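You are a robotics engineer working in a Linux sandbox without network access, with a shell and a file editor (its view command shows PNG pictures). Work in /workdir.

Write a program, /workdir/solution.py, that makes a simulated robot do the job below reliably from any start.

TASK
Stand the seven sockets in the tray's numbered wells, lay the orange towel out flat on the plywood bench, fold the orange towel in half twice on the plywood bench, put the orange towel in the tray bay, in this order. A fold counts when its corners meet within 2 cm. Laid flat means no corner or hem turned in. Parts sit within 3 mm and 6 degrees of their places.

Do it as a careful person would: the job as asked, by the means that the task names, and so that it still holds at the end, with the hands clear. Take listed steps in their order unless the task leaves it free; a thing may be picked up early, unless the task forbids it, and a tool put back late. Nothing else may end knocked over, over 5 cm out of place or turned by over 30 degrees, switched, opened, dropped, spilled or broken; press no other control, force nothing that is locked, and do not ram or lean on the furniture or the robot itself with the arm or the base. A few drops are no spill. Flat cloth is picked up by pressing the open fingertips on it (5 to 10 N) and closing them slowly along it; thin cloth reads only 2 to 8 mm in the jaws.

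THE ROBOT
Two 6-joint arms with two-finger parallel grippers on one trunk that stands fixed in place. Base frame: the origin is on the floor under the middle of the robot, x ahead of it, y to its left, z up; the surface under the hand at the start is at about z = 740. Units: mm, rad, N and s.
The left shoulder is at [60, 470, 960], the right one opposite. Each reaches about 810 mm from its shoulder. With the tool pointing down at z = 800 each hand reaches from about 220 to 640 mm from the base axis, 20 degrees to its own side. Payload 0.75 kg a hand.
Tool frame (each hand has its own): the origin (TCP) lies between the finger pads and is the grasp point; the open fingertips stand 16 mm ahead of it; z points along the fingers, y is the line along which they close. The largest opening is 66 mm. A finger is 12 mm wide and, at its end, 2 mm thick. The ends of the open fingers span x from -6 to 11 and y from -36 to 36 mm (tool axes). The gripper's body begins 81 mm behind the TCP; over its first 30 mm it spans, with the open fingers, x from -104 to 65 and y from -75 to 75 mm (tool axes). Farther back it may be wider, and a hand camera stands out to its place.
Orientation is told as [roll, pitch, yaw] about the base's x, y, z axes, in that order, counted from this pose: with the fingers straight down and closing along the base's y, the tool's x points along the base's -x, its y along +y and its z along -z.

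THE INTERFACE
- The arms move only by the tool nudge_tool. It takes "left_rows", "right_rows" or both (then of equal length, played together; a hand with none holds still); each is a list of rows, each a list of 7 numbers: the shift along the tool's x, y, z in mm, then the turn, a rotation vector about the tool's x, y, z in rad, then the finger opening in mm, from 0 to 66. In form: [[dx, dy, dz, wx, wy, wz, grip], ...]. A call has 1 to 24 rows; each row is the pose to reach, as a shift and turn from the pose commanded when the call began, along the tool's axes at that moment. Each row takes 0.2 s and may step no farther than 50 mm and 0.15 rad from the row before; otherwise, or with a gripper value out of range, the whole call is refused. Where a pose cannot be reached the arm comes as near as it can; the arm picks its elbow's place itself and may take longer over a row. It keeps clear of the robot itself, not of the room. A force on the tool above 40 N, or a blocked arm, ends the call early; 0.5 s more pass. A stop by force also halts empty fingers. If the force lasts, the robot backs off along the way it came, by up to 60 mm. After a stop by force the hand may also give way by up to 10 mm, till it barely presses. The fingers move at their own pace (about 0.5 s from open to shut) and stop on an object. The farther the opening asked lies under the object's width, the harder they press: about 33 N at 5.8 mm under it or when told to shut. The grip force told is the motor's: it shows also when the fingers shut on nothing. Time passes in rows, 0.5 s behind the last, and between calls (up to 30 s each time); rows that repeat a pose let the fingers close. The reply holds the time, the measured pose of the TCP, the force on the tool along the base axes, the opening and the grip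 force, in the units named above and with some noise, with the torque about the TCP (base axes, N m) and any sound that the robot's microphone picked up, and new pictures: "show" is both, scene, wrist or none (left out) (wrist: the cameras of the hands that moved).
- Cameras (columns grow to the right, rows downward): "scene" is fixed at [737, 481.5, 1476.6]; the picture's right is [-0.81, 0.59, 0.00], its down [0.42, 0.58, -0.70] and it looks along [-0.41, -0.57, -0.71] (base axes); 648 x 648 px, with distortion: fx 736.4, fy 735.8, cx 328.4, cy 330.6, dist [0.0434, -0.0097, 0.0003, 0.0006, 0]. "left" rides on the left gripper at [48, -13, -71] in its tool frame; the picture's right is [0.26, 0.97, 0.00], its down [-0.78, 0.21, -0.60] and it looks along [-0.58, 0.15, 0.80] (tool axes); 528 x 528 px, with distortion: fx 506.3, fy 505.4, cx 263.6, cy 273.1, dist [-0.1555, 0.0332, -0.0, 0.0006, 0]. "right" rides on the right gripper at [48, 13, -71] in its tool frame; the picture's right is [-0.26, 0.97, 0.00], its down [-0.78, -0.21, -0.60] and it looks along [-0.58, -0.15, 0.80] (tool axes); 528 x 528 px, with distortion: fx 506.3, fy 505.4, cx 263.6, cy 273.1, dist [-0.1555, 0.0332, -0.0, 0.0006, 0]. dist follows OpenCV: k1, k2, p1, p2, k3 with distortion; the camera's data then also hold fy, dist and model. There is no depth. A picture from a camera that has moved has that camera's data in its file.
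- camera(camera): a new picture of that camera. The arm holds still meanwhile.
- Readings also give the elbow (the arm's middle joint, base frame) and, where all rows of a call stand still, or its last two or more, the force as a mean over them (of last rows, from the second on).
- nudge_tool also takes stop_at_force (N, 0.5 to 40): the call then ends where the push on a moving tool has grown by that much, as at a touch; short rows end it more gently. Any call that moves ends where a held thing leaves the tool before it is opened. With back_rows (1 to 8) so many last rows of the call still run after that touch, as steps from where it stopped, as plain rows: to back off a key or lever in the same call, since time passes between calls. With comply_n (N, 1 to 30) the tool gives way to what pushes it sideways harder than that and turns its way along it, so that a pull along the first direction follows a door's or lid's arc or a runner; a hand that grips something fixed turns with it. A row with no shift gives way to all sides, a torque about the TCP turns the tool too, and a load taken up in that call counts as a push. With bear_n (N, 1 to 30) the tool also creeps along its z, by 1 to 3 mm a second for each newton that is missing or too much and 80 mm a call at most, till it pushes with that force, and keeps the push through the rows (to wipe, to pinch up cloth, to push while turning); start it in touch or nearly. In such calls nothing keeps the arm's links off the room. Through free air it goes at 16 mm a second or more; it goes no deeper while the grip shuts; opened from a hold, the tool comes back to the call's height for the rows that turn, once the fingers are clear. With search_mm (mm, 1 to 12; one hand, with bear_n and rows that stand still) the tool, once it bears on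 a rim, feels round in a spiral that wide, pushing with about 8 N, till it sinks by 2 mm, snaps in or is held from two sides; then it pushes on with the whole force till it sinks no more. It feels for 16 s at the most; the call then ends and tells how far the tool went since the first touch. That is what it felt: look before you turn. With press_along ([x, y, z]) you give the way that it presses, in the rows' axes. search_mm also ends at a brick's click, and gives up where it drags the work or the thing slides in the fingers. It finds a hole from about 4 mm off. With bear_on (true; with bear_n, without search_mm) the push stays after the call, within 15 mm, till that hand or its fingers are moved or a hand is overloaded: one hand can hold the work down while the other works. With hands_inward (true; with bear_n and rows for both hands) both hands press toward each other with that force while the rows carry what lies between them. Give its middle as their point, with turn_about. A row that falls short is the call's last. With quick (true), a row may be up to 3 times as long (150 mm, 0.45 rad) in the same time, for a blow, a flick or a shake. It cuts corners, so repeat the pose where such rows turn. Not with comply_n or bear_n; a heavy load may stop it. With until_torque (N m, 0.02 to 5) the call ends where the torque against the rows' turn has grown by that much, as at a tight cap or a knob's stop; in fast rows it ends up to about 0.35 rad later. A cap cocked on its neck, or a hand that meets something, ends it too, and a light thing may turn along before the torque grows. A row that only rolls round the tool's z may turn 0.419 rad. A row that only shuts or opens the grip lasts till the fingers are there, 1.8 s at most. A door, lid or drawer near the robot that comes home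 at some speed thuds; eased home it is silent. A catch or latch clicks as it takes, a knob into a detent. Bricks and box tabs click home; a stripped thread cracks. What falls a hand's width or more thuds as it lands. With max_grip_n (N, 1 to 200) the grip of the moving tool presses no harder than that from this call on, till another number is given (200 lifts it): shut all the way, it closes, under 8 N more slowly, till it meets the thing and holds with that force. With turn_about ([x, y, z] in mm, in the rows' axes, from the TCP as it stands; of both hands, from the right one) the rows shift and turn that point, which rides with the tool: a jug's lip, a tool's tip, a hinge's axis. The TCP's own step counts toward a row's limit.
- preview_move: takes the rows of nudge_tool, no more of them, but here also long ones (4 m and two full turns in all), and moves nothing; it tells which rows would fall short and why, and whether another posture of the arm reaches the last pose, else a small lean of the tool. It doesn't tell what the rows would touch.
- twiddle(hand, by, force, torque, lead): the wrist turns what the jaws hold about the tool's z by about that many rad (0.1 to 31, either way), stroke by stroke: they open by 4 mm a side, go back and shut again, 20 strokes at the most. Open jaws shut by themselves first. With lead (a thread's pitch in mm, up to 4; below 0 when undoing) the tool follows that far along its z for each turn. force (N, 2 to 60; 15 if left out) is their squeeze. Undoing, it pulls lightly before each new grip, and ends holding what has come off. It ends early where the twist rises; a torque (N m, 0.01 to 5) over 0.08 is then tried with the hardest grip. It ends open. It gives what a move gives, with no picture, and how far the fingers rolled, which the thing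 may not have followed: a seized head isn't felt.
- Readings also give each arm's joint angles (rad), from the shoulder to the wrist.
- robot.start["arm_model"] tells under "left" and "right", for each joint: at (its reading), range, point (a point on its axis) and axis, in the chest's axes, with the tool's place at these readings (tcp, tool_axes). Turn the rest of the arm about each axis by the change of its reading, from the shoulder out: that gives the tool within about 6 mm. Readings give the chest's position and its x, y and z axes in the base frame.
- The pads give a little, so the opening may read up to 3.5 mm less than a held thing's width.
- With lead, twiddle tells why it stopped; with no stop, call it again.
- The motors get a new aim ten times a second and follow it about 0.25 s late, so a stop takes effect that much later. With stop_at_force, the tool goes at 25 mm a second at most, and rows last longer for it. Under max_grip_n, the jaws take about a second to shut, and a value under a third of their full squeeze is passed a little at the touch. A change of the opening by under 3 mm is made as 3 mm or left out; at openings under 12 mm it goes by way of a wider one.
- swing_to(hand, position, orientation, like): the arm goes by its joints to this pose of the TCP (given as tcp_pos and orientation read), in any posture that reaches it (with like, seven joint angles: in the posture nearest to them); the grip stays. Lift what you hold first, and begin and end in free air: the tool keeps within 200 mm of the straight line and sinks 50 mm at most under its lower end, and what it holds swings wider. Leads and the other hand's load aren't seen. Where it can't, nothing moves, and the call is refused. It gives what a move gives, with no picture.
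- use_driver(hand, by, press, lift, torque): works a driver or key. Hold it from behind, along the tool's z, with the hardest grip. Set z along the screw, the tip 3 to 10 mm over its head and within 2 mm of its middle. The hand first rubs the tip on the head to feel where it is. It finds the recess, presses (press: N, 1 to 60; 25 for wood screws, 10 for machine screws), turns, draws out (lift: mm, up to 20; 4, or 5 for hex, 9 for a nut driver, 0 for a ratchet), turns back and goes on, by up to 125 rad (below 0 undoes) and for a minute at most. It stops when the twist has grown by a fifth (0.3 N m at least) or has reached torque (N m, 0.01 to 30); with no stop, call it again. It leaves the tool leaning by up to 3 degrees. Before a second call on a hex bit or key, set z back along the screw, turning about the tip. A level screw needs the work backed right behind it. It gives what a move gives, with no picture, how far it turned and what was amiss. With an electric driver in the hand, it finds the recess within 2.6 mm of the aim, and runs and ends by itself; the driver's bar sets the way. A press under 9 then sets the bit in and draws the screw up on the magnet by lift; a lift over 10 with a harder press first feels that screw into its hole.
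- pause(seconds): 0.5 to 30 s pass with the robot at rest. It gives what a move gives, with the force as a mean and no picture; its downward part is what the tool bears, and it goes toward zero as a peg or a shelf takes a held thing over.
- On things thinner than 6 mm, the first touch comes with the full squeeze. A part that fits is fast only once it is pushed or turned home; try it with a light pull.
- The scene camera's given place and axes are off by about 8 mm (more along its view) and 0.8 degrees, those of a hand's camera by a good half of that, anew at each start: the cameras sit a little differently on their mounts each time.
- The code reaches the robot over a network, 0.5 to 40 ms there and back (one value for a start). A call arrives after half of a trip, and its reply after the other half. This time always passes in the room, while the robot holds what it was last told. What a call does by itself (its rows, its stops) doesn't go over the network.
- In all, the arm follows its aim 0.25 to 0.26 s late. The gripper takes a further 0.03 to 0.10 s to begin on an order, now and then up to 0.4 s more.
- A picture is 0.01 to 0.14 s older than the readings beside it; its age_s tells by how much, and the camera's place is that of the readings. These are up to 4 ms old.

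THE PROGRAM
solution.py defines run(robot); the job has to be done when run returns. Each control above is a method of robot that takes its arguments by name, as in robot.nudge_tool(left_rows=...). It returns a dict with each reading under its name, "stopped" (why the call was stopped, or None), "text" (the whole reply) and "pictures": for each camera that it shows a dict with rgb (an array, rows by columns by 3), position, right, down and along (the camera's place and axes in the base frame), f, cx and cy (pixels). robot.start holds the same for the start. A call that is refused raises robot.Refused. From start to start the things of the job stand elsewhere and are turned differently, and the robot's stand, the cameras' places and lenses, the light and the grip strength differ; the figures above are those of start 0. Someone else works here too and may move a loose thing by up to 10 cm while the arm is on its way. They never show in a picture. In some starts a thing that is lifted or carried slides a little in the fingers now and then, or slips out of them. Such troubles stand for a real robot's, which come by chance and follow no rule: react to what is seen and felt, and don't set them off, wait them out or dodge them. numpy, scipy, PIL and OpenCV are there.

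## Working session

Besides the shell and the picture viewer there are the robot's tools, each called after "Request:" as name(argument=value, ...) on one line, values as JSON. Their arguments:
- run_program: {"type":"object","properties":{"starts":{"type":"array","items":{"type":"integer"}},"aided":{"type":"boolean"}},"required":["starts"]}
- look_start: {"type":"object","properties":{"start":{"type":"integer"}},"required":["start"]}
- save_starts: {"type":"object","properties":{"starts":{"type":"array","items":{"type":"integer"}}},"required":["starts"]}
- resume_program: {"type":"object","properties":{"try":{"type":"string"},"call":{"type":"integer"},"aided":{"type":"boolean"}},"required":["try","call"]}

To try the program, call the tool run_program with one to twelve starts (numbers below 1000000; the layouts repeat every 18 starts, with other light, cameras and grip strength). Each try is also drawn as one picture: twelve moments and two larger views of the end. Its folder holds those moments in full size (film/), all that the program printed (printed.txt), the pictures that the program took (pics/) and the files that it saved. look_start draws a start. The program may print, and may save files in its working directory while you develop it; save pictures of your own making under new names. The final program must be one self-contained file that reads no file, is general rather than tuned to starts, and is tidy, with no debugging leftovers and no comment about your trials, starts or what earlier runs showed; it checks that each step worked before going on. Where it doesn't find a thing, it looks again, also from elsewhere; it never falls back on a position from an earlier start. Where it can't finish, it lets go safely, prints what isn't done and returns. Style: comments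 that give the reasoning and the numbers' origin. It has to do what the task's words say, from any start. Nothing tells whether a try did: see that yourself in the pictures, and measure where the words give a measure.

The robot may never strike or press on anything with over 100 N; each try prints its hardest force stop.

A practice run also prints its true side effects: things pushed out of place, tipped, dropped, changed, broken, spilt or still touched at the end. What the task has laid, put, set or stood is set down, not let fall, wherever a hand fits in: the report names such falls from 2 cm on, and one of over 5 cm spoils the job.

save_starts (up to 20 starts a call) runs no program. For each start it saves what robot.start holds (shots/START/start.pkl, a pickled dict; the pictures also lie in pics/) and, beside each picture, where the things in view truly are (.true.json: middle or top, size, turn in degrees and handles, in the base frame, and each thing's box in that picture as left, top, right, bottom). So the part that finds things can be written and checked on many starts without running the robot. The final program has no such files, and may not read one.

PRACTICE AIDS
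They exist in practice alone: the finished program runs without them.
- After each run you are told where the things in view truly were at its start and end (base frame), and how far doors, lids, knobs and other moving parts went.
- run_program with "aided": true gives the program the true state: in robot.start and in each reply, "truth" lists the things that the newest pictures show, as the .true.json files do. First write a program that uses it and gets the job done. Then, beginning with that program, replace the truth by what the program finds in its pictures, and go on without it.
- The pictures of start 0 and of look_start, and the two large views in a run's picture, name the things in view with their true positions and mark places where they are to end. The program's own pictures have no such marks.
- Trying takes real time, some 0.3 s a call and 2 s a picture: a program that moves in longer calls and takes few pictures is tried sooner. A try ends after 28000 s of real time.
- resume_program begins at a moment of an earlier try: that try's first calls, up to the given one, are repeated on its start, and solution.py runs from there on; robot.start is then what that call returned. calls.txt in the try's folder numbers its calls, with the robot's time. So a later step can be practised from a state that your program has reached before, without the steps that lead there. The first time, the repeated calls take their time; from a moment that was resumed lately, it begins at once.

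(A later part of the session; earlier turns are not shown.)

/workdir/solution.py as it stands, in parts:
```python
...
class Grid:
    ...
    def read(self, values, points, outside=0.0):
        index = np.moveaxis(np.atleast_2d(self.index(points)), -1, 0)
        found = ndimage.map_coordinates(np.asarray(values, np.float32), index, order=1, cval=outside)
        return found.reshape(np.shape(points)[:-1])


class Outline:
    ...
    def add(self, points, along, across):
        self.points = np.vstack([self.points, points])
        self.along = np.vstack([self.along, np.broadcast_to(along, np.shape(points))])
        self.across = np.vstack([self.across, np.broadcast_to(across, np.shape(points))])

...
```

Request:
run_program(starts=[5,7,11,16,0,15], aided=true)

```text
start 5: the program ran to its end; ended at 79 s after 43 calls; force stops 0; side effects: none; picture: runs/010_start5/film.png
truly, at the start (base frame, mm): eleven millimetre socket middle [397.0, -36.0, 758.0], turned -58.0 degrees; thirteen millimetre socket middle [324.0, 151.0, 759.0], turned 146.0 degrees; fifteen millimetre socket middle [278.0, 187.0, 760.0], turned 63.0 degrees; seventeen millimetre socket middle [319.0, 313.0, 760.0], turned 11.0 degrees; nineteen millimetre socket middle [333.0, 208.0, 761.0], turned -94.0 degrees; twenty-two millimetre socket middle [314.0, 96.0, 762.0], turned -91.0 degrees; twenty-four millimetre socket middle [306.0, -30.0, 762.0], turned -78.0 degrees; orange towel middle [526.0, -178.0, 762.0], its own corners [[566.0, -189.0, 743.0], [585.0, -76.0, 743.0], [380.0, -226.0, 744.0], [587.0, -298.0, 743.0]], 26% lying open; plywood bench top [600.0, 10.0, 740.0], turned 90.0 degrees; tray bay top [527.0, 173.0, 748.0], turned -90.0 degrees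; call-out tray middle [502.0, 173.0, 760.0], turned -90.0 degrees; red tape gun middle [459.0, 419.0, 769.0], turned 2.0 degrees
truly, at the end (base frame, mm): eleven millimetre socket middle [397.0, -36.0, 758.0], turned -58.0 degrees; thirteen millimetre socket middle [324.0, 151.0, 759.0], turned 146.0 degrees; fifteen millimetre socket middle [278.0, 187.0, 760.0], turned 63.0 degrees; seventeen millimetre socket middle [319.0, 313.0, 760.0], turned 11.0 degrees; nineteen millimetre socket middle [333.0, 208.0, 761.0], turned -94.0 degrees; twenty-two millimetre socket middle [314.0, 96.0, 762.0], turned -91.0 degrees; twenty-four millimetre socket middle [306.0, -30.0, 762.0], turned -78.0 degrees; orange towel middle [526.0, -178.0, 762.0], its own corners [[566.0, -189.0, 743.0], [585.0, -76.0, 743.0], [380.0, -226.0, 744.0], [587.0, -298.0, 743.0]], 26% lying open; plywood bench top [600.0, 10.0, 740.0], turned 90.0 degrees; tray bay top [527.0, 173.0, 748.0], turned -90.0 degrees; red tape gun middle [459.0, 419.0, 769.0], turned 2.0 degrees; call-out tray middle [502.0, 173.0, 760.0], turned -90.0 degrees
truly, parts that move: brown carton back top flap turns from 90 (shut) to 0 (open) degrees: 0 at the start, 0 to 0 on the way, 0 at the end; brown carton right wall turns from 90 (shut) to 0 (open) degrees: 2 at the start, 2 to 2 on the way, 2 at the end; brown carton back wall turns from 90 (shut) to 0 (open) degrees: 178 at the start, 178 to 178 on the way, 178 at the end; brown carton right bottom flap turns from 90 (shut) to 0 (open) degrees: -0 at the start, -0 to -0 on the way, -0 at the end; brown carton back bottom flap turns from 90 (shut) to 0 (open) degrees: 0 at the start, 0 to 0 on the way, 0 at the end; brown carton right top flap turns from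 90 (shut) to 0 (open) degrees: -0 at the start, -0 to -0 on the way, -0 at the end
c.stand_sockets()
         ~~~~~~~~~~~~~~~^^
  File "solution.py", line 1211, in stand_sockets
    socket = min(self.loose, key=lambda s: self.plan(s, self.in_well(s.size))[0])
  File "solution.py", line 1211, in <lambda>
    socket = min(self.loose, key=lambda s: self.plan(s, self.in_well(s.size))[0])
                                           ~~~~~~~~~^^^^^^^^^^^^^^^^^^^^^^^^^
  File "solution.py", line 1031, in plan
    start, end = (self.best_grasp(arm, s, lean, spare, others) for s, spare in ((socket, 14), (goal, 10)))
    ^^^^^^^^^^
  File "solution.py", line 1031, in <genexpr>
    start, end = (self.best_grasp(arm, s, lean, spare, others) for s, spare in ((socket, 14), (goal, 10)))
                  ~~~~~~~~~~~~~~~^^^^^^^^^^^^^^^^^^^^^^^^^^^^^
  File "solution.py", line 1021, in best_grasp
    cost += 0.12 * max(8 - self.clearance((pos, axes), 2 * socket.radius + spare, others), 0) ** 2
                           ~~~~~~~~~~~~~~^^^^^^^^^^^^^^^^^^^^^^^^^^^^^^^^^^^^^^^^^^^^^^^^
  File "solution.py", line 1006, in clearance
    np.maximum(points[:, 0] - STAND_FRONT, points[:, 2] - STAND_TOP)]
                              ^^^^^^^^^^^
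NameError: name 'STAND_FRONT' is not defined

start 7: the program ran to its end; ended at 82 s after 45 calls; force stops 0; side effects: none; picture: runs/010_start7/film.png
truly, at the start (base frame, mm): eleven millimetre socket middle [296.0, -11.0, 758.0], turned 20.0 degrees; thirteen millimetre socket middle [345.0, -321.0, 759.0], turned 14.0 degrees; fifteen millimetre socket middle [342.0, 53.0, 760.0], turned 80.0 degrees; seventeen millimetre socket middle [289.0, 154.0, 760.0], turned -101.0 degrees; nineteen millimetre socket middle [296.0, 104.0, 761.0], turned 170.0 degrees; twenty-two millimetre socket middle [310.0, -58.0, 762.0], turned -64.0 degrees; twenty-four millimetre socket middle [311.0, -169.0, 762.0], turned 144.0 degrees; orange towel middle [505.0, -298.0, 760.0], its own corners [[544.0, -317.0, 743.0], [581.0, -206.0, 743.0], [344.0, -308.0, 743.0], [519.0, -434.0, 743.0]], 27% lying open; plywood bench top [600.0, -140.0, 740.0], turned 90.0 degrees; tray bay top [527.0, 23.0, 748.0], turned -90.0 degrees; call-out tray middle [502.0, 23.0, 760.0], turned -90.0 degrees; red tape gun middle [459.0, 269.0, 769.0], turned 2.0 degrees
truly, at the end (base frame, mm): eleven millimetre socket middle [296.0, -11.0, 758.0], turned 20.0 degrees; thirteen millimetre socket middle [345.0, -321.0, 759.0], turned 14.0 degrees; fifteen millimetre socket middle [342.0, 53.0, 760.0], turned 80.0 degrees; seventeen millimetre socket middle [289.0, 154.0, 760.0], turned -101.0 degrees; nineteen millimetre socket middle [296.0, 104.0, 761.0], turned 170.0 degrees; twenty-two millimetre socket middle [310.0, -58.0, 762.0], turned -64.0 degrees; twenty-four millimetre socket middle [311.0, -169.0, 762.0], turned 144.0 degrees; orange towel middle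 [505.0, -298.0, 760.0], its own corners [[544.0, -317.0, 743.0], [581.0, -206.0, 743.0], [344.0, -308.0, 743.0], [519.0, -434.0, 743.0]], 27% lying open; plywood bench top [600.0, -140.0, 740.0], turned 90.0 degrees; tray bay top [527.0, 23.0, 748.0], turned -90.0 degrees; brown carton right bottom flap middle [370.0, 440.0, 744.0], turned to -0.0 degrees (shut 90.0, open 0.0); brown carton back bottom flap middle [366.0, 475.0, 751.0], turned to 0.0 degrees (shut 90.0, open 0.0); brown carton back wall middle [455.0, 475.0, 751.0], turned to 178.0 degrees (shut 90.0, open 0.0); red tape gun middle [459.0, 269.0, 769.0], turned 2.0 degrees; brown carton right top flap middle [540.0, 440.0, 744.0], turned to -0.0 degrees (shut 90.0, open 0.0); brown carton back top flap middle [544.0, 475.0, 751.0], turned to 0.0 degrees (shut 90.0, open 0.0)
truly, parts that move: brown carton right wall turns from 90 (shut) to 0 (open) degrees: 2 at the start, 2 to 2 on the way, 2 at the end; brown carton back wall turns from 90 (shut) to 0 (open) degrees: 178 at the start, 178 to 178 on the way, 178 at the end; brown carton back top flap turns from 90 (shut) to 0 (open) degrees: 0 at the start, 0 to 0 on the way, 0 at the end; brown carton right bottom flap turns from 90 (shut) to 0 (open) degrees: -0 at the start, -0 to -0 on the way, -0 at the end; brown carton back bottom flap turns from 90 (shut) to 0 (open) degrees: 0 at the start, 0 to 0 on the way, 0 at the end; brown carton left wall turns from 90 (shut) to 0 (open) degrees: 2 at the start, 2 to 2 on the way, 2 at the end; brown carton right top flap turns from 90 (shut) to 0 (open) degrees: -0 at the start, -0 to -0 on the way, -0 at the end
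c.stand_sockets()
         ~~~~~~~~~~~~~~~^^
  File "solution.py", line 1211, in stand_sockets
    socket = min(self.loose, key=lambda s: self.plan(s, self.in_well(s.size))[0])
  File "solution.py", line 1211, in <lambda>
    socket = min(self.loose, key=lambda s: self.plan(s, self.in_well(s.size))[0])
                                           ~~~~~~~~~^^^^^^^^^^^^^^^^^^^^^^^^^
  File "solution.py", line 1031, in plan
    start, end = (self.best_grasp(arm, s, lean, spare, others) for s, spare in ((socket, 14), (goal, 10)))
    ^^^^^^^^^^
  File "solution.py", line 1031, in <genexpr>
    start, end = (self.best_grasp(arm, s, lean, spare, others) for s, spare in ((socket, 14), (goal, 10)))
                  ~~~~~~~~~~~~~~~^^^^^^^^^^^^^^^^^^^^^^^^^^^^^
  File "solution.py", line 1021, in best_grasp
    cost += 0.12 * max(8 - self.clearance((pos, axes), 2 * socket.radius + spare, others), 0) ** 2
                           ~~~~~~~~~~~~~~^^^^^^^^^^^^^^^^^^^^^^^^^^^^^^^^^^^^^^^^^^^^^^^^
  File "solution.py", line 1006, in clearance
    np.maximum(points[:, 0] - STAND_FRONT, points[:, 2] - STAND_TOP)]
                              ^^^^^^^^^^^
NameError: name 'STAND_FRONT' is not defined

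start 11: the program ran to its end; ended at 82 s after 45 calls; force stops 0; side effects: none; picture: runs/010_start11/film.png
truly, at the start (base frame, mm): eleven millimetre socket middle [373.0, 64.0, 758.0], turned -134.0 degrees; thirteen millimetre socket middle [321.0, -17.0, 759.0], turned 43.0 degrees; fifteen millimetre socket middle [348.0, 115.0, 760.0], turned 88.0 degrees; seventeen millimetre socket middle [387.0, 107.0, 760.0], turned 180.0 degrees; nineteen millimetre socket middle [349.0, 161.0, 761.0], turned 49.0 degrees; twenty-two millimetre socket middle [382.0, 5.0, 762.0], turned 97.0 degrees; twenty-four millimetre socket middle [386.0, -213.0, 762.0], turned 0.0 degrees; orange towel middle [527.0, -201.0, 762.0], its own corners [[557.0, -231.0, 743.0], [619.0, -133.0, 743.0], [378.0, -192.0, 744.0], [561.0, -327.0, 743.0]], 25% lying open; plywood bench top [650.0, -40.0, 740.0], turned 90.0 degrees; tray bay top [577.0, 123.0, 748.0], turned -90.0 degrees; call-out tray middle [552.0, 123.0, 760.0], turned -90.0 degrees; red tape gun middle [509.0, 369.0, 769.0], turned 2.0 degrees
truly, at the end (base frame, mm): eleven millimetre socket middle [373.0, 64.0, 758.0], turned -134.0 degrees; thirteen millimetre socket middle [321.0, -17.0, 759.0], turned 43.0 degrees; fifteen millimetre socket middle [348.0, 115.0, 760.0], turned 88.0 degrees; seventeen millimetre socket middle [387.0, 107.0, 760.0], turned 180.0 degrees; nineteen millimetre socket middle [349.0, 161.0, 761.0], turned 49.0 degrees; twenty-two millimetre socket middle [382.0, 5.0, 762.0], turned 97.0 degrees; twenty-four millimetre socket middle [386.0, -213.0, 762.0], turned 0.0 degrees; orange towel middle [527.0, -201.0, 762.0], its own corners [[557.0,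 -231.0, 743.0], [619.0, -133.0, 743.0], [378.0, -192.0, 744.0], [561.0, -327.0, 743.0]], 25% lying open; plywood bench top [650.0, -40.0, 740.0], turned 90.0 degrees; tray bay top [577.0, 123.0, 748.0], turned -90.0 degrees; red tape gun middle [509.0, 369.0, 769.0], turned 2.0 degrees; brown carton right bottom flap middle [420.0, 540.0, 744.0], turned to -0.0 degrees (shut 90.0, open 0.0); brown carton back bottom flap middle [416.0, 575.0, 751.0], turned to 0.0 degrees (shut 90.0, open 0.0); call-out tray middle [552.0, 123.0, 760.0], turned -90.0 degrees
truly, parts that move: brown carton right bottom flap turns from 90 (shut) to 0 (open) degrees: -0 at the start, -0 to -0 on the way, -0 at the end; brown carton back bottom flap turns from 90 (shut) to 0 (open) degrees: 0 at the start, 0 to 0 on the way, 0 at the end; brown carton right wall turns from 90 (shut) to 0 (open) degrees: 2 at the start, 2 to 2 on the way, 2 at the end; brown carton back wall turns from 90 (shut) to 0 (open) degrees: 178 at the start, 178 to 178 on the way, 178 at the end; brown carton back top flap turns from 90 (shut) to 0 (open) degrees: 0 at the start, 0 to 0 on the way, 0 at the end
c.stand_sockets()
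         ~~~~~~~~~~~~~~~^^
  File "solution.py", line 1211, in stand_sockets
    socket = min(self.loose, key=lambda s: self.plan(s, self.in_well(s.size))[0])
  File "solution.py", line 1211, in <lambda>
    socket = min(self.loose, key=lambda s: self.plan(s, self.in_well(s.size))[0])
                                           ~~~~~~~~~^^^^^^^^^^^^^^^^^^^^^^^^^
  File "solution.py", line 1031, in plan
    start, end = (self.best_grasp(arm, s, lean, spare, others) for s, spare in ((socket, 14), (goal, 10)))
    ^^^^^^^^^^
  File "solution.py", line 1031, in <genexpr>
    start, end = (self.best_grasp(arm, s, lean, spare, others) for s, spare in ((socket, 14), (goal, 10)))
                  ~~~~~~~~~~~~~~~^^^^^^^^^^^^^^^^^^^^^^^^^^^^^
  File "solution.py", line 1021, in best_grasp
    cost += 0.12 * max(8 - self.clearance((pos, axes), 2 * socket.radius + spare, others), 0) ** 2
                           ~~~~~~~~~~~~~~^^^^^^^^^^^^^^^^^^^^^^^^^^^^^^^^^^^^^^^^^^^^^^^^
  File "solution.py", line 1006, in clearance
    np.maximum(points[:, 0] - STAND_FRONT, points[:, 2] - STAND_TOP)]
                              ^^^^^^^^^^^
NameError: name 'STAND_FRONT' is not defined

start 16: the program ran to its end; ended at 79 s after 43 calls; force stops 0; side effects: none; picture: runs/010_start16/film.png
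truly, at the start (base frame, mm): eleven millimetre socket middle [304.0, 14.0, 758.0], turned -152.0 degrees; thirteen millimetre socket middle [381.0, -65.0, 759.0], turned -107.0 degrees; fifteen millimetre socket middle [328.0, 258.0, 760.0], turned -125.0 degrees; seventeen millimetre socket middle [331.0, 199.0, 760.0], turned 32.0 degrees; nineteen millimetre socket middle [292.0, 139.0, 761.0], turned 61.0 degrees; twenty-two millimetre socket middle [440.0, -87.0, 762.0], turned -82.0 degrees; twenty-four millimetre socket middle [323.0, -68.0, 762.0], turned -69.0 degrees; orange towel middle [515.0, -188.0, 758.0], its own corners [[561.0, -195.0, 743.0], [587.0, -86.0, 743.0], [370.0, -212.0, 744.0], [558.0, -349.0, 743.0]], 31% lying open; plywood bench top [600.0, -40.0, 740.0], turned 90.0 degrees; tray bay top [527.0, 123.0, 748.0], turned -90.0 degrees; call-out tray middle [502.0, 123.0, 760.0], turned -90.0 degrees
truly, at the end (base frame, mm): eleven millimetre socket middle [304.0, 14.0, 758.0], turned -152.0 degrees; thirteen millimetre socket middle [381.0, -65.0, 759.0], turned -107.0 degrees; fifteen millimetre socket middle [328.0, 258.0, 760.0], turned -125.0 degrees; seventeen millimetre socket middle [331.0, 199.0, 760.0], turned 32.0 degrees; nineteen millimetre socket middle [292.0, 139.0, 761.0], turned 61.0 degrees; twenty-two millimetre socket middle [440.0, -87.0, 762.0], turned -82.0 degrees; twenty-four millimetre socket middle [323.0, -68.0, 762.0], turned -69.0 degrees; orange towel middle [515.0, -188.0, 758.0], its own corners [[561.0, -195.0, 743.0], [587.0, -86.0, 743.0], [370.0, -212.0, 744.0], [558.0, -349.0, 743.0]], 31% lying open; plywood bench top [600.0, -40.0, 740.0], turned 90.0 degrees; tray bay top [527.0, 123.0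, 748.0], turned -90.0 degrees; red tape gun middle [459.0, 369.0, 769.0], turned 2.0 degrees; brown carton right bottom flap middle [370.0, 540.0, 744.0], turned to -0.0 degrees (shut 90.0, open 0.0); brown carton back bottom flap middle [366.0, 575.0, 751.0], turned to 0.0 degrees (shut 90.0, open 0.0); brown carton right wall middle [455.0, 540.0, 744.0], turned to 2.0 degrees (shut 90.0, open 0.0); brown carton back wall middle [455.0, 575.0, 751.0], turned to 178.0 degrees (shut 90.0, open 0.0); call-out tray middle [502.0, 123.0, 760.0], turned -90.0 degrees
truly, parts that move: brown carton right bottom flap turns from 90 (shut) to 0 (open) degrees: -0 at the start, -0 to -0 on the way, -0 at the end; brown carton back bottom flap turns from 90 (shut) to 0 (open) degrees: 0 at the start, 0 to 0 on the way, 0 at the end; brown carton right wall turns from 90 (shut) to 0 (open) degrees: 2 at the start, 2 to 2 on the way, 2 at the end; brown carton back wall turns from 90 (shut) to 0 (open) degrees: 178 at the start, 178 to 178 on the way, 178 at the end; brown carton right top flap turns from 90 (shut) to 0 (open) degrees: -0 at the start, -0 to -0 on the way, -0 at the end
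c.stand_sockets()
         ~~~~~~~~~~~~~~~^^
  File "solution.py", line 1211, in stand_sockets
    socket = min(self.loose, key=lambda s: self.plan(s, self.in_well(s.size))[0])
  File "solution.py", line 1211, in <lambda>
    socket = min(self.loose, key=lambda s: self.plan(s, self.in_well(s.size))[0])
                                           ~~~~~~~~~^^^^^^^^^^^^^^^^^^^^^^^^^
  File "solution.py", line 1031, in plan
    start, end = (self.best_grasp(arm, s, lean, spare, others) for s, spare in ((socket, 14), (goal, 10)))
    ^^^^^^^^^^
  File "solution.py", line 1031, in <genexpr>
    start, end = (self.best_grasp(arm, s, lean, spare, others) for s, spare in ((socket, 14), (goal, 10)))
                  ~~~~~~~~~~~~~~~^^^^^^^^^^^^^^^^^^^^^^^^^^^^^
  File "solution.py", line 1021, in best_grasp
    cost += 0.12 * max(8 - self.clearance((pos, axes), 2 * socket.radius + spare, others), 0) ** 2
                           ~~~~~~~~~~~~~~^^^^^^^^^^^^^^^^^^^^^^^^^^^^^^^^^^^^^^^^^^^^^^^^
  File "solution.py", line 1006, in clearance
    np.maximum(points[:, 0] - STAND_FRONT, points[:, 2] - STAND_TOP)]
                              ^^^^^^^^^^^
NameError: name 'STAND_FRONT' is not defined

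start 0: the program ran to its end; ended at 81 s after 45 calls; force stops 0; side effects: none; picture: runs/010_start0/film.png
truly, at the start (base frame, mm): eleven millimetre socket middle [329.0, 24.0, 758.0], turned -109.0 degrees; thirteen millimetre socket middle [319.0, -224.0, 759.0], turned -147.0 degrees; fifteen millimetre socket middle [295.0, 210.0, 760.0], turned -49.0 degrees; seventeen millimetre socket middle [326.0, 152.0, 760.0], turned 106.0 degrees; nineteen millimetre socket middle [317.0, 74.0, 761.0], turned 0.0 degrees; twenty-two millimetre socket middle [310.0, 261.0, 762.0], turned -85.0 degrees; twenty-four millimetre socket middle [315.0, -83.0, 762.0], turned 14.0 degrees; orange towel middle [524.0, -190.0, 761.0], its own corners [[568.0, -199.0, 743.0], [568.0, -84.0, 743.0], [385.0, -269.0, 743.0], [617.0, -289.0, 743.0]], 27% lying open; plywood bench top [600.0, -40.0, 740.0], turned 90.0 degrees; tray bay top [527.0, 123.0, 748.0], turned -90.0 degrees; call-out tray middle [502.0, 123.0, 760.0], turned -90.0 degrees; red tape gun middle [459.0, 369.0, 769.0], turned 2.0 degrees
truly, at the end (base frame, mm): eleven millimetre socket middle [329.0, 24.0, 758.0], turned -109.0 degrees; thirteen millimetre socket middle [319.0, -224.0, 759.0], turned -147.0 degrees; fifteen millimetre socket middle [295.0, 210.0, 760.0], turned -49.0 degrees; seventeen millimetre socket middle [326.0, 152.0, 760.0], turned 106.0 degrees; nineteen millimetre socket middle [317.0, 74.0, 761.0], turned 0.0 degrees; twenty-two millimetre socket middle [310.0, 261.0, 762.0], turned -85.0 degrees; twenty-four millimetre socket middle [315.0, -83.0, 762.0], turned 14.0 degrees; orange towel middle [524.0, -190.0, 761.0], its own corners [[568.0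, -199.0, 743.0], [568.0, -84.0, 743.0], [385.0, -269.0, 743.0], [617.0, -289.0, 743.0]], 27% lying open; plywood bench top [600.0, -40.0, 740.0], turned 90.0 degrees; tray bay top [527.0, 123.0, 748.0], turned -90.0 degrees; red tape gun middle [459.0, 369.0, 769.0], turned 2.0 degrees; call-out tray middle [502.0, 123.0, 760.0], turned -90.0 degrees
truly, parts that move: brown carton right wall turns from 90 (shut) to 0 (open) degrees: 2 at the start, 2 to 2 on the way, 2 at the end; brown carton back wall turns from 90 (shut) to 0 (open) degrees: 178 at the start, 178 to 178 on the way, 178 at the end; brown carton back top flap turns from 90 (shut) to 0 (open) degrees: 0 at the start, 0 to 0 on the way, 0 at the end; brown carton right bottom flap turns from 90 (shut) to 0 (open) degrees: -0 at the start, -0 to -0 on the way, -0 at the end; brown carton back bottom flap turns from 90 (shut) to 0 (open) degrees: 0 at the start, 0 to 0 on the way, 0 at the end
c.stand_sockets()
         ~~~~~~~~~~~~~~~^^
  File "solution.py", line 1211, in stand_sockets
    socket = min(self.loose, key=lambda s: self.plan(s, self.in_well(s.size))[0])
  File "solution.py", line 1211, in <lambda>
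    socket = min(self.loose, key=lambda s: self.plan(s, self.in_well(s.size))[0])
                                           ~~~~~~~~~^^^^^^^^^^^^^^^^^^^^^^^^^
  File "solution.py", line 1031, in plan
    start, end = (self.best_grasp(arm, s, lean, spare, others) for s, spare in ((socket, 14), (goal, 10)))
    ^^^^^^^^^^
  File "solution.py", line 1031, in <genexpr>
    start, end = (self.best_grasp(arm, s, lean, spare, others) for s, spare in ((socket, 14), (goal, 10)))
                  ~~~~~~~~~~~~~~~^^^^^^^^^^^^^^^^^^^^^^^^^^^^^
  File "solution.py", line 1021, in best_grasp
    cost += 0.12 * max(8 - self.clearance((pos, axes), 2 * socket.radius + spare, others), 0) ** 2
                           ~~~~~~~~~~~~~~^^^^^^^^^^^^^^^^^^^^^^^^^^^^^^^^^^^^^^^^^^^^^^^^
  File "solution.py", line 1006, in clearance
    np.maximum(points[:, 0] - STAND_FRONT, points[:, 2] - STAND_TOP)]
                              ^^^^^^^^^^^
NameError: name 'STAND_FRONT' is not defined

start 15: the program ran to its end; ended at 81 s after 43 calls; force stops 0; side effects: none; picture: runs/010_start15/film.png
truly, at the start (base frame, mm): eleven millimetre socket middle [425.0, -139.0, 758.0], turned -91.0 degrees; thirteen millimetre socket middle [360.0, -139.0, 759.0], turned -127.0 degrees; fifteen millimetre socket middle [337.0, 168.0, 760.0], turned 164.0 degrees; seventeen millimetre socket middle [328.0, 52.0, 760.0], turned -178.0 degrees; nineteen millimetre socket middle [323.0, 103.0, 761.0], turned -32.0 degrees; twenty-two millimetre socket middle [325.0, -57.0, 762.0], turned 65.0 degrees; twenty-four millimetre socket middle [305.0, -210.0, 762.0], turned -107.0 degrees; orange towel middle [524.0, -251.0, 762.0], its own corners [[567.0, -266.0, 743.0], [576.0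, -149.0, 743.0], [389.0, -297.0, 743.0], [608.0, -356.0, 743.0]], 23% lying open; plywood bench top [600.0, -90.0, 740.0], turned 90.0 degrees; tray bay top [527.0, 73.0, 748.0], turned -90.0 degrees; call-out tray middle [502.0, 73.0, 760.0], turned -90.0 degrees; red tape gun middle [458.0, 319.0, 769.0], turned 2.0 degrees
truly, at the end (base frame, mm): eleven millimetre socket middle [425.0, -139.0, 758.0], turned -91.0 degrees; thirteen millimetre socket middle [360.0, -139.0, 759.0], turned -127.0 degrees; fifteen millimetre socket middle [337.0, 168.0, 760.0], turned 164.0 degrees; seventeen millimetre socket middle [328.0, 52.0, 760.0], turned -178.0 degrees; nineteen millimetre socket middle [323.0, 103.0, 761.0], turned -32.0 degrees; twenty-two millimetre socket middle [325.0, -57.0, 762.0], turned 65.0 degrees; twenty-four millimetre socket middle [305.0, -210.0, 762.0], turned -107.0 degrees; orange towel middle [524.0, -251.0, 762.0], its own corners [[567.0, -266.0, 743.0], [576.0, -149.0, 743.0], [389.0, -297.0, 743.0], [608.0, -356.0, 743.0]], 23% lying open; plywood bench top [600.0, -90.0, 740.0], turned 90.0 degrees; tray bay top [527.0, 73.0, 748.0], turned -90.0 degrees; brown carton back bottom flap middle [366.0, 525.0, 751.0], turned to 0.0 degrees (shut 90.0, open 0.0); red tape gun middle [458.0, 319.0, 769.0], turned 2.0 degrees; brown carton back wall middle [455.0, 525.0, 751.0], turned to 178.0 degrees (shut 90.0, open 0.0); call-out tray middle [502.0, 73.0, 760.0], turned -90.0 degrees
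truly, parts that move: brown carton back bottom flap turns from 90 (shut) to 0 (open) degrees: 0 at the start, 0 to 0 on the way, 0 at the end; brown carton back wall turns from 90 (shut) to 0 (open) degrees: 178 at the start, 178 to 178 on the way, 178 at the end; brown carton back top flap turns from 90 (shut) to 0 (open) degrees: 0 at the start, 0 to 0 on the way, 0 at the end; brown carton right bottom flap turns from 90 (shut) to 0 (open) degrees: -0 at the start, -0 to -0 on the way, -0 at the end; brown carton right wall turns from 90 (shut) to 0 (open) degrees: 2 at the start, 2 to 2 on the way, 2 at the end
c.stand_sockets()
         ~~~~~~~~~~~~~~~^^
  File "solution.py", line 1211, in stand_sockets
    socket = min(self.loose, key=lambda s: self.plan(s, self.in_well(s.size))[0])
  File "solution.py", line 1211, in <lambda>
    socket = min(self.loose, key=lambda s: self.plan(s, self.in_well(s.size))[0])
                                           ~~~~~~~~~^^^^^^^^^^^^^^^^^^^^^^^^^
  File "solution.py", line 1031, in plan
    start, end = (self.best_grasp(arm, s, lean, spare, others) for s, spare in ((socket, 14), (goal, 10)))
    ^^^^^^^^^^
  File "solution.py", line 1031, in <genexpr>
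    start, end = (self.best_grasp(arm, s, lean, spare, others) for s, spare in ((socket, 14), (goal, 10)))
                  ~~~~~~~~~~~~~~~^^^^^^^^^^^^^^^^^^^^^^^^^^^^^
  File "solution.py", line 1021, in best_grasp
    cost += 0.12 * max(8 - self.clearance((pos, axes), 2 * socket.radius + spare, others), 0) ** 2
                           ~~~~~~~~~~~~~~^^^^^^^^^^^^^^^^^^^^^^^^^^^^^^^^^^^^^^^^^^^^^^^^
  File "solution.py", line 1006, in clearance
    np.maximum(points[:, 0] - STAND_FRONT, points[:, 2] - STAND_TOP)]
                              ^^^^^^^^^^^
NameError: name 'STAND_FRONT' is not defined
```

```bash
cd /workdir; python3 - <<'E'
p='src/d_cell.py'; s=open(p).read()
s='''# The robot's own stand reaches over the bench's near edge up to here (seen in pictures).
STAND_FRONT, STAND_TOP = 185.0, 835.0


'''+s
open(p,'w').write(s)
E
cat > dev/names.py <<'E'
import sys, dis, builtins, types, re
src=open(sys.argv[1]).read(); code=compile(src,'s','exec')
defined=set(dir(builtins))|{'__file__'}
for i in dis.get_instructions(code):
    if i.opname in('STORE_NAME','STORE_GLOBAL'): defined.add(i.argval)
def walk(c):
    local={i.argval for i in dis.get_instructions(c) if i.opname=='STORE_NAME'}
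    for i in dis.get_instructions(c):
        if i.opname in('LOAD_GLOBAL','LOAD_NAME') and i.argval not in defined|local|{'__name__'}: print('UNDEFINED',i.argval,'in',c.co_name,i.positions.lineno)
    for k in c.co_consts:
        if isinstance(k,types.CodeType): walk(k)
walk(code)
attrs=set(re.findall(r'def (\w+)',src))|set(re.findall(r'self\.(\w+)(?=[^\n]*=)',src))
for a in sorted(set(re.findall(r'\b(?:self|c)\.(\w+)',src))-attrs-{'__dict__'}): print('attr?',a)
E
cat > dev/mk.sh <<'E'
#!/bin/bash
cd /workdir; cat src/[a-y]_*.py dev/harness.py dev/$1.py > solution.py; python3 dev/names.py solution.py; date
E
dev/mk.sh e6
```

```text
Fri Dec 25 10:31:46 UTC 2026
```

Request:
run_program(starts=[5,7,15], aided=true)

```text
start 5: the program ran to its end; ended at 255 s after 200 calls; force stops 0; side effects: none; picture: runs/011_start5/film.png
truly, at the start (base frame, mm): eleven millimetre socket middle [397.0, -36.0, 758.0], turned -58.0 degrees; thirteen millimetre socket middle [324.0, 151.0, 759.0], turned 146.0 degrees; fifteen millimetre socket middle [278.0, 187.0, 760.0], turned 63.0 degrees; seventeen millimetre socket middle [319.0, 313.0, 760.0], turned 11.0 degrees; nineteen millimetre socket middle [333.0, 208.0, 761.0], turned -94.0 degrees; twenty-two millimetre socket middle [314.0, 96.0, 762.0], turned -91.0 degrees; twenty-four millimetre socket middle [306.0, -30.0, 762.0], turned -78.0 degrees; orange towel middle [526.0, -178.0, 762.0], its own corners [[566.0, -189.0, 743.0], [585.0, -76.0, 743.0], [380.0, -226.0, 744.0], [587.0, -298.0, 743.0]], 26% lying open; plywood bench top [600.0, 10.0, 740.0], turned 90.0 degrees; tray bay top [527.0, 173.0, 748.0], turned -90.0 degrees; call-out tray middle [502.0, 173.0, 760.0],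 turned -90.0 degrees; red tape gun middle [459.0, 419.0, 769.0], turned 2.0 degrees
truly, at the end (base frame, mm): eleven millimetre socket middle [403.0, 294.0, 766.0], turned -28.0 degrees; thirteen millimetre socket middle [403.0, 264.0, 767.0], turned 135.0 degrees; fifteen millimetre socket middle [403.0, 230.0, 768.0], turned 62.0 degrees; seventeen millimetre socket middle [403.0, 193.0, 768.0], turned 8.0 degrees; nineteen millimetre socket middle [403.0, 154.0, 769.0], turned -102.0 degrees; twenty-two millimetre socket middle [403.0, 110.0, 770.0], turned -81.0 degrees; twenty-four millimetre socket middle [402.0, 64.0, 770.0], turned -100.0 degrees; orange towel middle [526.0, -178.0, 762.0], its own corners [[566.0, -189.0, 743.0], [585.0, -76.0, 743.0], [380.0, -226.0, 744.0], [587.0, -298.0, 743.0]], 26% lying open; plywood bench top [600.0, 10.0, 740.0], turned 90.0 degrees; tray bay top [528.0, 174.0, 748.0], turned -90.0 degrees; red tape gun middle [459.0, 419.0, 769.0], turned 2.0 degrees; blue t-shirt middle [476.0, -593.0, 768.0], its own corners (two of the hem, then the upper outer ends) [[391.0, -594.0, 741.0], [502.0, -556.0, 741.0], [375.0, -733.0, 748.0], [429.0, -472.0, 741.0]], the middle of its top edge [619.0, -657.0, 742.0], 21% lying open; call-out tray middle [503.0, 174.0, 760.0], turned -90.0 degrees
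truly, parts that move: brown carton back top flap turns from 90 (shut) to 0 (open) degrees: 0 at the start, 0 to 0 on the way, 0 at the end; brown carton right wall turns from 90 (shut) to 0 (open) degrees: 2 at the start, 2 to 2 on the way, 2 at the end; brown carton back wall turns from 90 (shut) to 0 (open) degrees: 178 at the start, 178 to 178 on the way, 178 at the end; brown carton right bottom flap turns from 90 (shut) to 0 (open) degrees: -0 at the start, -0 to -0 on the way, -0 at the end; brown carton back bottom flap turns from 90 (shut) to 0 (open) degrees: 0 at the start, 0 to 0 on the way, 0 at the end; brown carton right top flap turns from 90 (shut) to 0 (open) degrees: -0 at the start, -0 to -0 on the way, -0 at the end
SOCKETS 11:1.3/0 13:1.1/0 15:1.2/0 17:1.1/0 19:1.8/0 22:1.3/0 24:2.4/0

start 7: the program ran to its end; ended at 359 s after 247 calls; force stops 0; side effects: none; picture: runs/011_start7/film.png
truly, at the start (base frame, mm): eleven millimetre socket middle [296.0, -11.0, 758.0], turned 20.0 degrees; thirteen millimetre socket middle [345.0, -321.0, 759.0], turned 14.0 degrees; fifteen millimetre socket middle [342.0, 53.0, 760.0], turned 80.0 degrees; seventeen millimetre socket middle [289.0, 154.0, 760.0], turned -101.0 degrees; nineteen millimetre socket middle [296.0, 104.0, 761.0], turned 170.0 degrees; twenty-two millimetre socket middle [310.0, -58.0, 762.0], turned -64.0 degrees; twenty-four millimetre socket middle [311.0, -169.0, 762.0], turned 144.0 degrees; orange towel middle [505.0, -298.0, 760.0], its own corners [[544.0, -317.0, 743.0], [581.0, -206.0, 743.0], [344.0, -308.0, 743.0], [519.0, -434.0, 743.0]], 27% lying open; plywood bench top [600.0, -140.0, 740.0], turned 90.0 degrees; tray bay top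 [527.0, 23.0, 748.0], turned -90.0 degrees; call-out tray middle [502.0, 23.0, 760.0], turned -90.0 degrees; red tape gun middle [459.0, 269.0, 769.0], turned 2.0 degrees
truly, at the end (base frame, mm): eleven millimetre socket middle [403.0, 145.0, 766.0], turned 40.0 degrees; thirteen millimetre socket middle [402.0, 114.0, 767.0], turned 42.0 degrees; fifteen millimetre socket middle [305.0, 112.0, 751.0], turned 155.0 degrees; seventeen millimetre socket middle [402.0, 43.0, 768.0], turned -81.0 degrees; nineteen millimetre socket middle [403.0, 2.0, 769.0], turned -179.0 degrees; twenty-two millimetre socket middle [402.0, -42.0, 770.0], turned -68.0 degrees; twenty-four millimetre socket middle [402.0, -89.0, 770.0], turned 135.0 degrees; orange towel middle [505.0, -298.0, 760.0], its own corners [[544.0, -317.0, 743.0], [581.0, -206.0, 743.0], [344.0, -308.0, 743.0], [519.0, -434.0, 743.0]], 27% lying open; plywood bench top [600.0, -140.0, 740.0], turned 90.0 degrees; tray bay top [528.0, 23.0, 748.0], turned -90.0 degrees; red tape gun middle [459.0, 269.0, 769.0], turned 2.0 degrees
truly, parts that move: brown carton right wall turns from 90 (shut) to 0 (open) degrees: 2 at the start, 2 to 2 on the way, 2 at the end; brown carton back wall turns from 90 (shut) to 0 (open) degrees: 178 at the start, 178 to 178 on the way, 178 at the end; brown carton back top flap turns from 90 (shut) to 0 (open) degrees: 0 at the start, 0 to 0 on the way, 0 at the end; brown carton right bottom flap turns from 90 (shut) to 0 (open) degrees: -0 at the start, -0 to -0 on the way, -0 at the end; brown carton back bottom flap turns from 90 (shut) to 0 (open) degrees: 0 at the start, 0 to 0 on the way, 0 at the end; brown carton left wall turns from 90 (shut) to 0 (open) degrees: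 2 at the start, 2 to 2 on the way, 2 at the end; brown carton right top flap turns from 90 (shut) to 0 (open) degrees: -0 at the start, -0 to -0 on the way, -0 at the end
SOCKETS 11:1.4/0 13:1.8/0 15:104.9/90 17:1.8/0 19:0.5/0 22:1.2/0 24:1.3/0

start 15: the program ran to its end; ended at 319 s after 238 calls; force stops 0; side effects: none; picture: runs/011_start15/film.png
truly, at the start (base frame, mm): eleven millimetre socket middle [425.0, -139.0, 758.0], turned -91.0 degrees; thirteen millimetre socket middle [360.0, -139.0, 759.0], turned -127.0 degrees; fifteen millimetre socket middle [337.0, 168.0, 760.0], turned 164.0 degrees; seventeen millimetre socket middle [328.0, 52.0, 760.0], turned -178.0 degrees; nineteen millimetre socket middle [323.0, 103.0, 761.0], turned -32.0 degrees; twenty-two millimetre socket middle [325.0, -57.0, 762.0], turned 65.0 degrees; twenty-four millimetre socket middle [305.0, -210.0, 762.0], turned -107.0 degrees; orange towel middle [524.0, -251.0, 762.0], its own corners [[567.0, -266.0, 743.0], [576.0, -149.0, 743.0], [389.0, -297.0, 743.0], [608.0, -356.0, 743.0]], 23% lying open; plywood bench top [600.0, -90.0, 740.0], turned 90.0 degrees; tray bay top [527.0, 73.0, 748.0], turned -90.0 degrees; call-out tray middle [502.0, 73.0, 760.0], turned -90.0 degrees; red tape gun middle [458.0, 319.0, 769.0], turned 2.0 degrees
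truly, at the end (base frame, mm): eleven millimetre socket middle [402.0, 195.0, 766.0], turned -49.0 degrees; thirteen millimetre socket middle [402.0, 163.0, 767.0], turned -83.0 degrees; fifteen millimetre socket middle [403.0, 128.0, 768.0], turned 166.0 degrees; seventeen millimetre socket middle [403.0, 93.0, 768.0], turned -166.0 degrees; nineteen millimetre socket middle [403.0, 52.0, 769.0], turned -34.0 degrees; twenty-two millimetre socket middle [402.0, 9.0, 770.0], turned 72.0 degrees; twenty-four millimetre socket middle [402.0, -39.0, 770.0], turned -78.0 degrees; orange towel middle [524.0, -251.0, 762.0], its own corners [[567.0, -266.0, 743.0], [576.0, -149.0, 743.0], [389.0, -297.0, 743.0], [608.0, -356.0, 743.0]], 23% lying open; plywood bench top [600.0, -90.0, 740.0], turned 90.0 degrees; tray bay top [527.0, 73.0, 748.0], turned -90.0 degrees; brown carton back bottom flap middle [366.0, 525.0, 751.0], turned to 0.0 degrees (shut 90.0, open 0.0); red tape gun middle [458.0, 319.0, 769.0], turned 2.0 degrees; brown carton back wall middle [455.0, 525.0, 751.0], turned to 178.0 degrees (shut 90.0, open 0.0); blue t-shirt middle [477.0, -692.0, 768.0], its own corners (two of the hem, then the upper outer ends) [[392.0, -693.0, 741.0], [502.0, -656.0, 741.0], [376.0, -833.0, 748.0], [429.0, -572.0, 741.0]], the middle of its top edge [619.0, -756.0, 742.0], 21% lying open
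truly, parts that move: brown carton back bottom flap turns from 90 (shut) to 0 (open) degrees: 0 at the start, 0 to 0 on the way, 0 at the end; brown carton back wall turns from 90 (shut) to 0 (open) degrees: 178 at the start, 178 to 178 on the way, 178 at the end; brown carton back top flap turns from 90 (shut) to 0 (open) degrees: 0 at the start, 0 to 0 on the way, 0 at the end; brown carton right bottom flap turns from 90 (shut) to 0 (open) degrees: -0 at the start, -0 to -0 on the way, -0 at the end; brown carton right wall turns from 90 (shut) to 0 (open) degrees: 2 at the start, 2 to 2 on the way, 2 at the end; brown carton left wall turns from 90 (shut) to 0 (open) degrees: 2 at the start, 2 to 2 on the way, 2 at the end; brown carton left bottom flap turns from 90 (shut) to 0 (open) degrees: 0 at the start, 0 to 0 on the way, 0 at the end; brown carton right top flap turns from 90 (shut) to 0 (open) degrees: -0 at the start, -0 to -0 on the way, -0 at the end
SOCKETS 11:1.7/0 13:1.1/0 15:0.7/0 17:1.5/0 19:0.5/0 22:1.3/0 24:1.3/0
```

```bash
cd /workdir; grep -v "   mv\|sink" runs/011_start7/log.txt | cut -c1-200 | sed -n '6,200p'; grep -n "left the tool" runs/011_*/log.txt | cut -c1-250
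```

```text
[38 65s] right [ 0.6 -0.  -0.2 -3.   0.1 -3.4] [ 3.8 -0.1 -0.6 -0.6  2.3 -1.4] [0.1 0.5 0.1]
[38 65s] CHECKPOINT cal 38
[40 72s] survey [333.5 150.9 770. ] [(13, array([290.2, 152.2]), np.float64(0.65)), (11, array([297. , -12.4]), np.float64(0.66)), (15, array([343.1,  50.4]), np.float64(0.72)), (19, array([297. , 101
[43 78s] survey [333.4  -9.1 770. ] [(19, array([297.1, 101.8]), np.float64(0.74)), (15, array([343.2,  51.1]), np.float64(0.77)), (17, array([290.4, 152.7]), np.float64(0.73)), (11, array([297.2, -12
[45 81s] survey [ 333.2 -169.1  770. ] [(19, array([297.1, 101.8]), np.float64(0.74)), (15, array([343.2,  51.1]), np.float64(0.77)), (17, array([290.4, 152.7]), np.float64(0.73)), (11, array([297. , 
[47 84s] survey [ 333.1 -329.1  770. ] [(19, array([297.1, 101.8]), np.float64(0.74)), (15, array([343.2,  51.1]), np.float64(0.77)), (17, array([290.4, 152.7]), np.float64(0.73)), (11, array([297. , 
[47 84s] TRANSFER 22 [310.8 -59.8 739.9] to [404.3 -43.8 748. ] 2.87 right
[49 92s] close (22, array([ 0.2, -0.4, -0. ]), np.float64(0.6984590281054239))
[53 96s] pick miss [-0.5  0.4  0.6]
[56 100s] in hand 0.83 foot [ 6.7 -0.5 13.8] change [-0.6  0.   0.6] 0.64
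[56 100s] tray 47 [-0.3 -0.1  0. ] -0.01
[68 110s] check 22 0.69 [-0.6 -0.7 -0.5] 1.68
[68 110s] TRANSFER 11 [297.  -12.7 740.1] to [404.2 141.4 748. ] 2.94 left
[71 119s] close (11, array([-0. ,  0.4, -0.3]), np.float64(0.7135104954055089))
[77 126s] pick miss [ 1.2  1.5 -1.9]
[80 130s] in hand 0.80 foot [ 1.1  0.4 13.4] change [-0.7  2.2  1.9] 0.87
[80 130s] tray 64 [0.3 0.  0. ] -0.04
[94 141s] check 11 0.71 [-0.1  0.6 -1.6] 2.02
[94 141s] TRANSFER 24 [ 311.7 -171.   739.8] to [404.  -90.5 748. ] 3.02 right
[97 149s] close (24, array([-0.6, -0.6, -0.3]), np.float64(0.6607546989145204))
[103 155s] pick miss [-0.8  0.1 -1.6]
[106 159s] in hand 0.78 foot [ 3.2 -0.6 12.9] change [-1.1 -0.1  1.1] 0.87
[106 159s] tray 48 [-0.1 -0.1  0. ] -0.05
[119 170s] check 24 0.67 [-1.3 -0.7 -1.4] 0.86
[119 170s] TRANSFER 19 [297.1 101.8 740.1] to [404.1  -0.8 748. ] 3.14 left
[122 177s] close (19, array([-0.6,  0.5, -0. ]), np.float64(0.7030771994489444))
[126 182s] pick miss [ 0.9 -0.9  0.3]
[129 186s] in hand 0.75 foot [ 4.5  0.3 15. ] change [-1.3  0.9  2. ] 1.44
[129 186s] tray 43 [0.3 0.1 0. ] 0.01
[142 198s] check 19 0.70 [-1.   1.1 -0.5] 1.33
[142 198s] TRANSFER 17 [290.4 152.7 739.8] to [404.6  39.3 748. ] 3.18 left
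[144 202s] close (17, array([-0.3, -0.6,  0.1]), np.float64(0.7435500439822371))
[148 207s] pick miss [-0.3 -1.  -0.4]
[151 210s] in hand 0.77 foot [ 3.8  0.1 12.9] change [-1.6  0.   0.6] 0.43
[151 210s] tray 48 [0. 0. 0.] -0.04
[163 221s] check 17 0.73 [-1.1  1.4  0.3] 0.82
[163 221s] TRANSFER 15 [343.2  51.1 740.1] to [404.7  76.3 748. ] 3.21 left
[165 225s] close (15, array([-1.1,  0.1,  0.1]), np.float64(0.7611376215312349))
[171 232s] pick miss [ 0.9 -1.7  0.8]
[175 238s] survey [343.2  51.1 770. ] []
[177 241s] survey [333.9 151.  770. ] []
[180 248s] survey [333.4  -9.  770. ] []
[182 251s] survey [ 332.9 -169.   770. ] []
[184 254s] survey [ 332.4 -329.   770. ] [(13, array([ 345. , -322.4]), np.float64(0.76))]
[187 260s] survey [314.4 291.1 770. ] [(13, array([ 345. , -322.4]), np.float64(0.76))]
[189 264s] survey [303.7  71.1 770. ] [(13, array([ 345. , -322.4]), np.float64(0.76))]
[192 270s] survey [303.2 -88.9 770. ] [(13, array([ 345. , -322.4]), np.float64(0.76))]
[194 273s] survey [ 442.7 -239.3  770. ] [(13, array([ 345. , -322.4]), np.float64(0.76))]
[196 277s] survey [ 352.  -459.1  770. ] [(13, array([ 345.3, -322.2]), np.float64(0.78))]
[199 286s] survey [533.5  20.4 770. ] [(13, array([ 345.3, -322.2]), np.float64(0.78))]
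[201 289s] survey [474.2 250.6 770. ] [(13, array([ 345.3, -322.2]), np.float64(0.78))]
[204 300s] survey [ 582.7 -239.8  770. ] [(13, array([ 345.3, -322.2]), np.float64(0.78))]
[206 304s] survey [ 562.1 -429.7  770. ] [(13, array([ 345.3, -322.2]), np.float64(0.78))]
[206 304s] TRANSFER 13 [ 345.3 -322.2  739.9] to [323.5   0.6 740. ] 1.96 right
[209 313s] close (13, array([-0.1, -0.6,  0.1]), np.float64(0.7023598615447267))
[213 318s] pick miss [-0.3  0.2 -0.7]
[216 323s] in hand 0.76 foot [-1.7 -0.9 12.1] change [-0.6 -0.4  1.1] 0.88
[222 329s] TRANSFER 13 [323.5   0.6 740. ] to [404.8 110.3 748. ] 3.08 left
[225 336s] close (13, array([-0.4,  1. ,  0.1]), np.float64(0.7159427891290442))
[229 342s] pick miss [-0.6 -0.9  0. ]
[232 345s] in hand 0.76 foot [ 3.   0.4 16. ] change [-1.  -0.5  3.1] 0.21
[232 345s] tray 39 [0.1 0.5 0. ] 0.03
[245 356s] check 13 0.74 [-0.5 -0.1 -1.5] 2.92
[245 356s] STUCK sockets not in their wells: [15]
[246 359s] CHECKPOINT sockets 246
[247 359s] SOCKETS 11:1.4/0 13:1.8/0 15:104.9/90 17:1.8/0 19:0.5/0 22:1.2/0 24:1.3/0 [502.0, 23.0, 760.0] -90.00
[247 359s] real time 370.25
runs/011_start7/log.txt:205:[173 235s]    mv l tip [370.8  77.3 818.1] goal-p [26.9  8.5  2.7] rot [-1.9 -1.2 -8.9] F [ 0.6  0.  -1. ] gap 0.00 stopped in row 6 (left hand): the held thing left the tool; the commanded pose is now the measured one ['s
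```

```bash
cd /workdir; sed -n '192,208p' runs/011_start7/log.txt | cut -c1-330; grep -h "in hand" runs/011_start{5,15}/log.txt; grep -h -c "sink" runs/011_*/log.txt; sed -n '170,176p' runs/011_start7/calls.txt | cut -c1-400; cat runs/011_start7/printed.txt | tail -5
```

```text
[162 221s]    mv l tip [397.2  46.9 821.2] goal-p [ 1.3  1.2 10.1] rot [-0.1 -0.6 -0.2] F [-0.5  0.1 -0.4] gap 66.00  
[163 221s] check 17 0.73 [-1.1  1.4  0.3] 0.82
[163 221s] TRANSFER 15 [343.2  51.1 740.1] to [404.7  76.3 748. ] 3.21 left
[164 225s]    mv l tip [330.3  57.3 821.7] goal-p [-1.8  2.7 -5.5] rot [0.5 0.  0.1] F [0.4 0.  2.4] gap 66.00  
[165 225s] close (15, array([-1.1,  0.1,  0.1]), np.float64(0.7611376215312349))
[166 227s]    mv l tip [331.7  55.8 795.6] goal-p [-0.4  3.5 -6.8] rot [0.7 0.2 0.4] F [-0.7  0.2  2.4] gap 36.00  
[167 228s]    mv l tip [335.2  57.5 771.7] goal-p [ 2.5 -0.1 -3.3] rot [ 0.3 -0.1 -0.1] F [-3.2  3.   1.2] gap 36.00  
[168 229s]    mv l tip [342.8  51.9 761.5] goal-p [ 1.3 -0.4 -3.1] rot [-0.3 -0.3 -0.1] F [-1.1  2.6  1.5] gap 36.00  
[169 230s]    mv l tip [344.9  48.2 756.1] goal-p [ 0.2  1.6 -4.9] rot [ 0.2 -0.  -0. ] F [-0.8  1.4  0.9] gap 36.00  
[170 231s]    mv l tip [344.9  48.1 755.6] goal-p [-1.   3.6 -6.3] rot [0.6 0.2 0. ] F [-0.8  0.3  1.1] gap 36.00  
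[171 232s]    mv l tip [344.7  48.5 755. ] goal-p [-1.9  5.3 -7.1] rot [0.9 0.4 0.2] F [-0.4  1.1  1.2] gap 36.00  
[171 232s] pick miss [ 0.9 -1.7  0.8]
[172 233s]    mv l tip [344.2  49.5 754.2] goal-p [-1.4  4.4 -6.4] rot [0.7 0.3 0.3] F [-0.5  0.6  3.1] gap 21.10  
[173 235s]    mv l tip [370.8  77.3 818.1] goal-p [26.9  8.5  2.7] rot [-1.9 -1.2 -8.9] F [ 0.6  0.  -1. ] gap 0.00 stopped in row 6 (left hand): the held thing left the tool; the commanded pose is now the measured one ['stopped in row 6 (left hand): the held thing left the tool; the commanded pose is now the measured one']
[174 238s]    mv l tip [ 338.4   61.1 1005.9] goal-p [ 0.7 -0.6 -1.3] rot [0.2 0.3 0.2] F [-3.1  2.2 -1.5] gap 66.00  
[175 238s] survey [343.2  51.1 770. ] []
[176 241s]    mv l tip [329.7 159.3 999. ] goal-p [-1.2  0.6  5.7] rot [-0.1 -0.8  0.1] F [ 3.4 -2.5  0.1] gap 66.00  
[53 96s] in hand 0.83 foot [ 5.4 -0.1 14.2] change [-1.1 -0.3  1.1] 0.41
[75 122s] in hand 0.80 foot [ 4.8  0.3 16.2] change [-1.4  0.   2. ] 1.54
[99 149s] in hand 0.84 foot [ 3.9 -0.2 13.4] change [-0.6 -0.7  0.6] 0.49
[120 173s] in hand 0.78 foot [ 3.6 -0.6 14. ] change [-1.8 -0.4  1.7] 0.74
[141 195s] in hand 0.76 foot [ 2.5 -0.3 13.9] change [-3.2  0.8  1.7] 1.92
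[163 218s] in hand 0.76 foot [-1.   0.  13.4] change [-1.2  0.8  0.7] 0.80
[185 242s] in hand 0.79 foot [ 2.8 -0.6 15. ] change [-1.7 -1.4  2. ] 0.11
[53 98s] in hand 0.81 foot [ 6.4  0.7 12.7] change [-0.8  0.4 -0.4] 0.35
[81 128s] in hand 0.76 foot [ 5.6  0.1 13.7] change [-1.9  1.1  1.4] 0.57
[102 151s] in hand 0.77 foot [ 5.6 -0.  13.7] change [-1.7 -0.4  1. ] 0.58
[125 178s] in hand 0.82 foot [ 0.9 -0.2 15.9] change [-2.6 -2.2  2.2] 0.72
[148 207s] in hand 0.78 foot [ 8.5 -0.  12.2] change [-1.3 -0.6  0.8] 1.09
[185 256s] in hand 0.77 foot [-1.7  0.8 12.3] change [-0.9  1.5  0.5] 1.43
[207 282s] in hand 0.72 foot [-4.1  0.7 13.8] change [-1.6  1.8  2.3] 2.14
[223 305s] in hand 0.76 foot [ 5.2  0.1 13.8] change [-1.4  0.3  1.4] 0.79
42
33
29
170 231.0 s nudge_tool
171 231.9 s nudge_tool
172 233.0 s nudge_tool
173 234.6 s nudge_tool
174 237.9 s nudge_tool
175 237.9 s camera
176 241.1 s nudge_tool
SOCKETS 11:1.4/0 13:1.8/0 15:104.9/90 17:1.8/0 19:0.5/0 22:1.2/0 24:1.3/0
```

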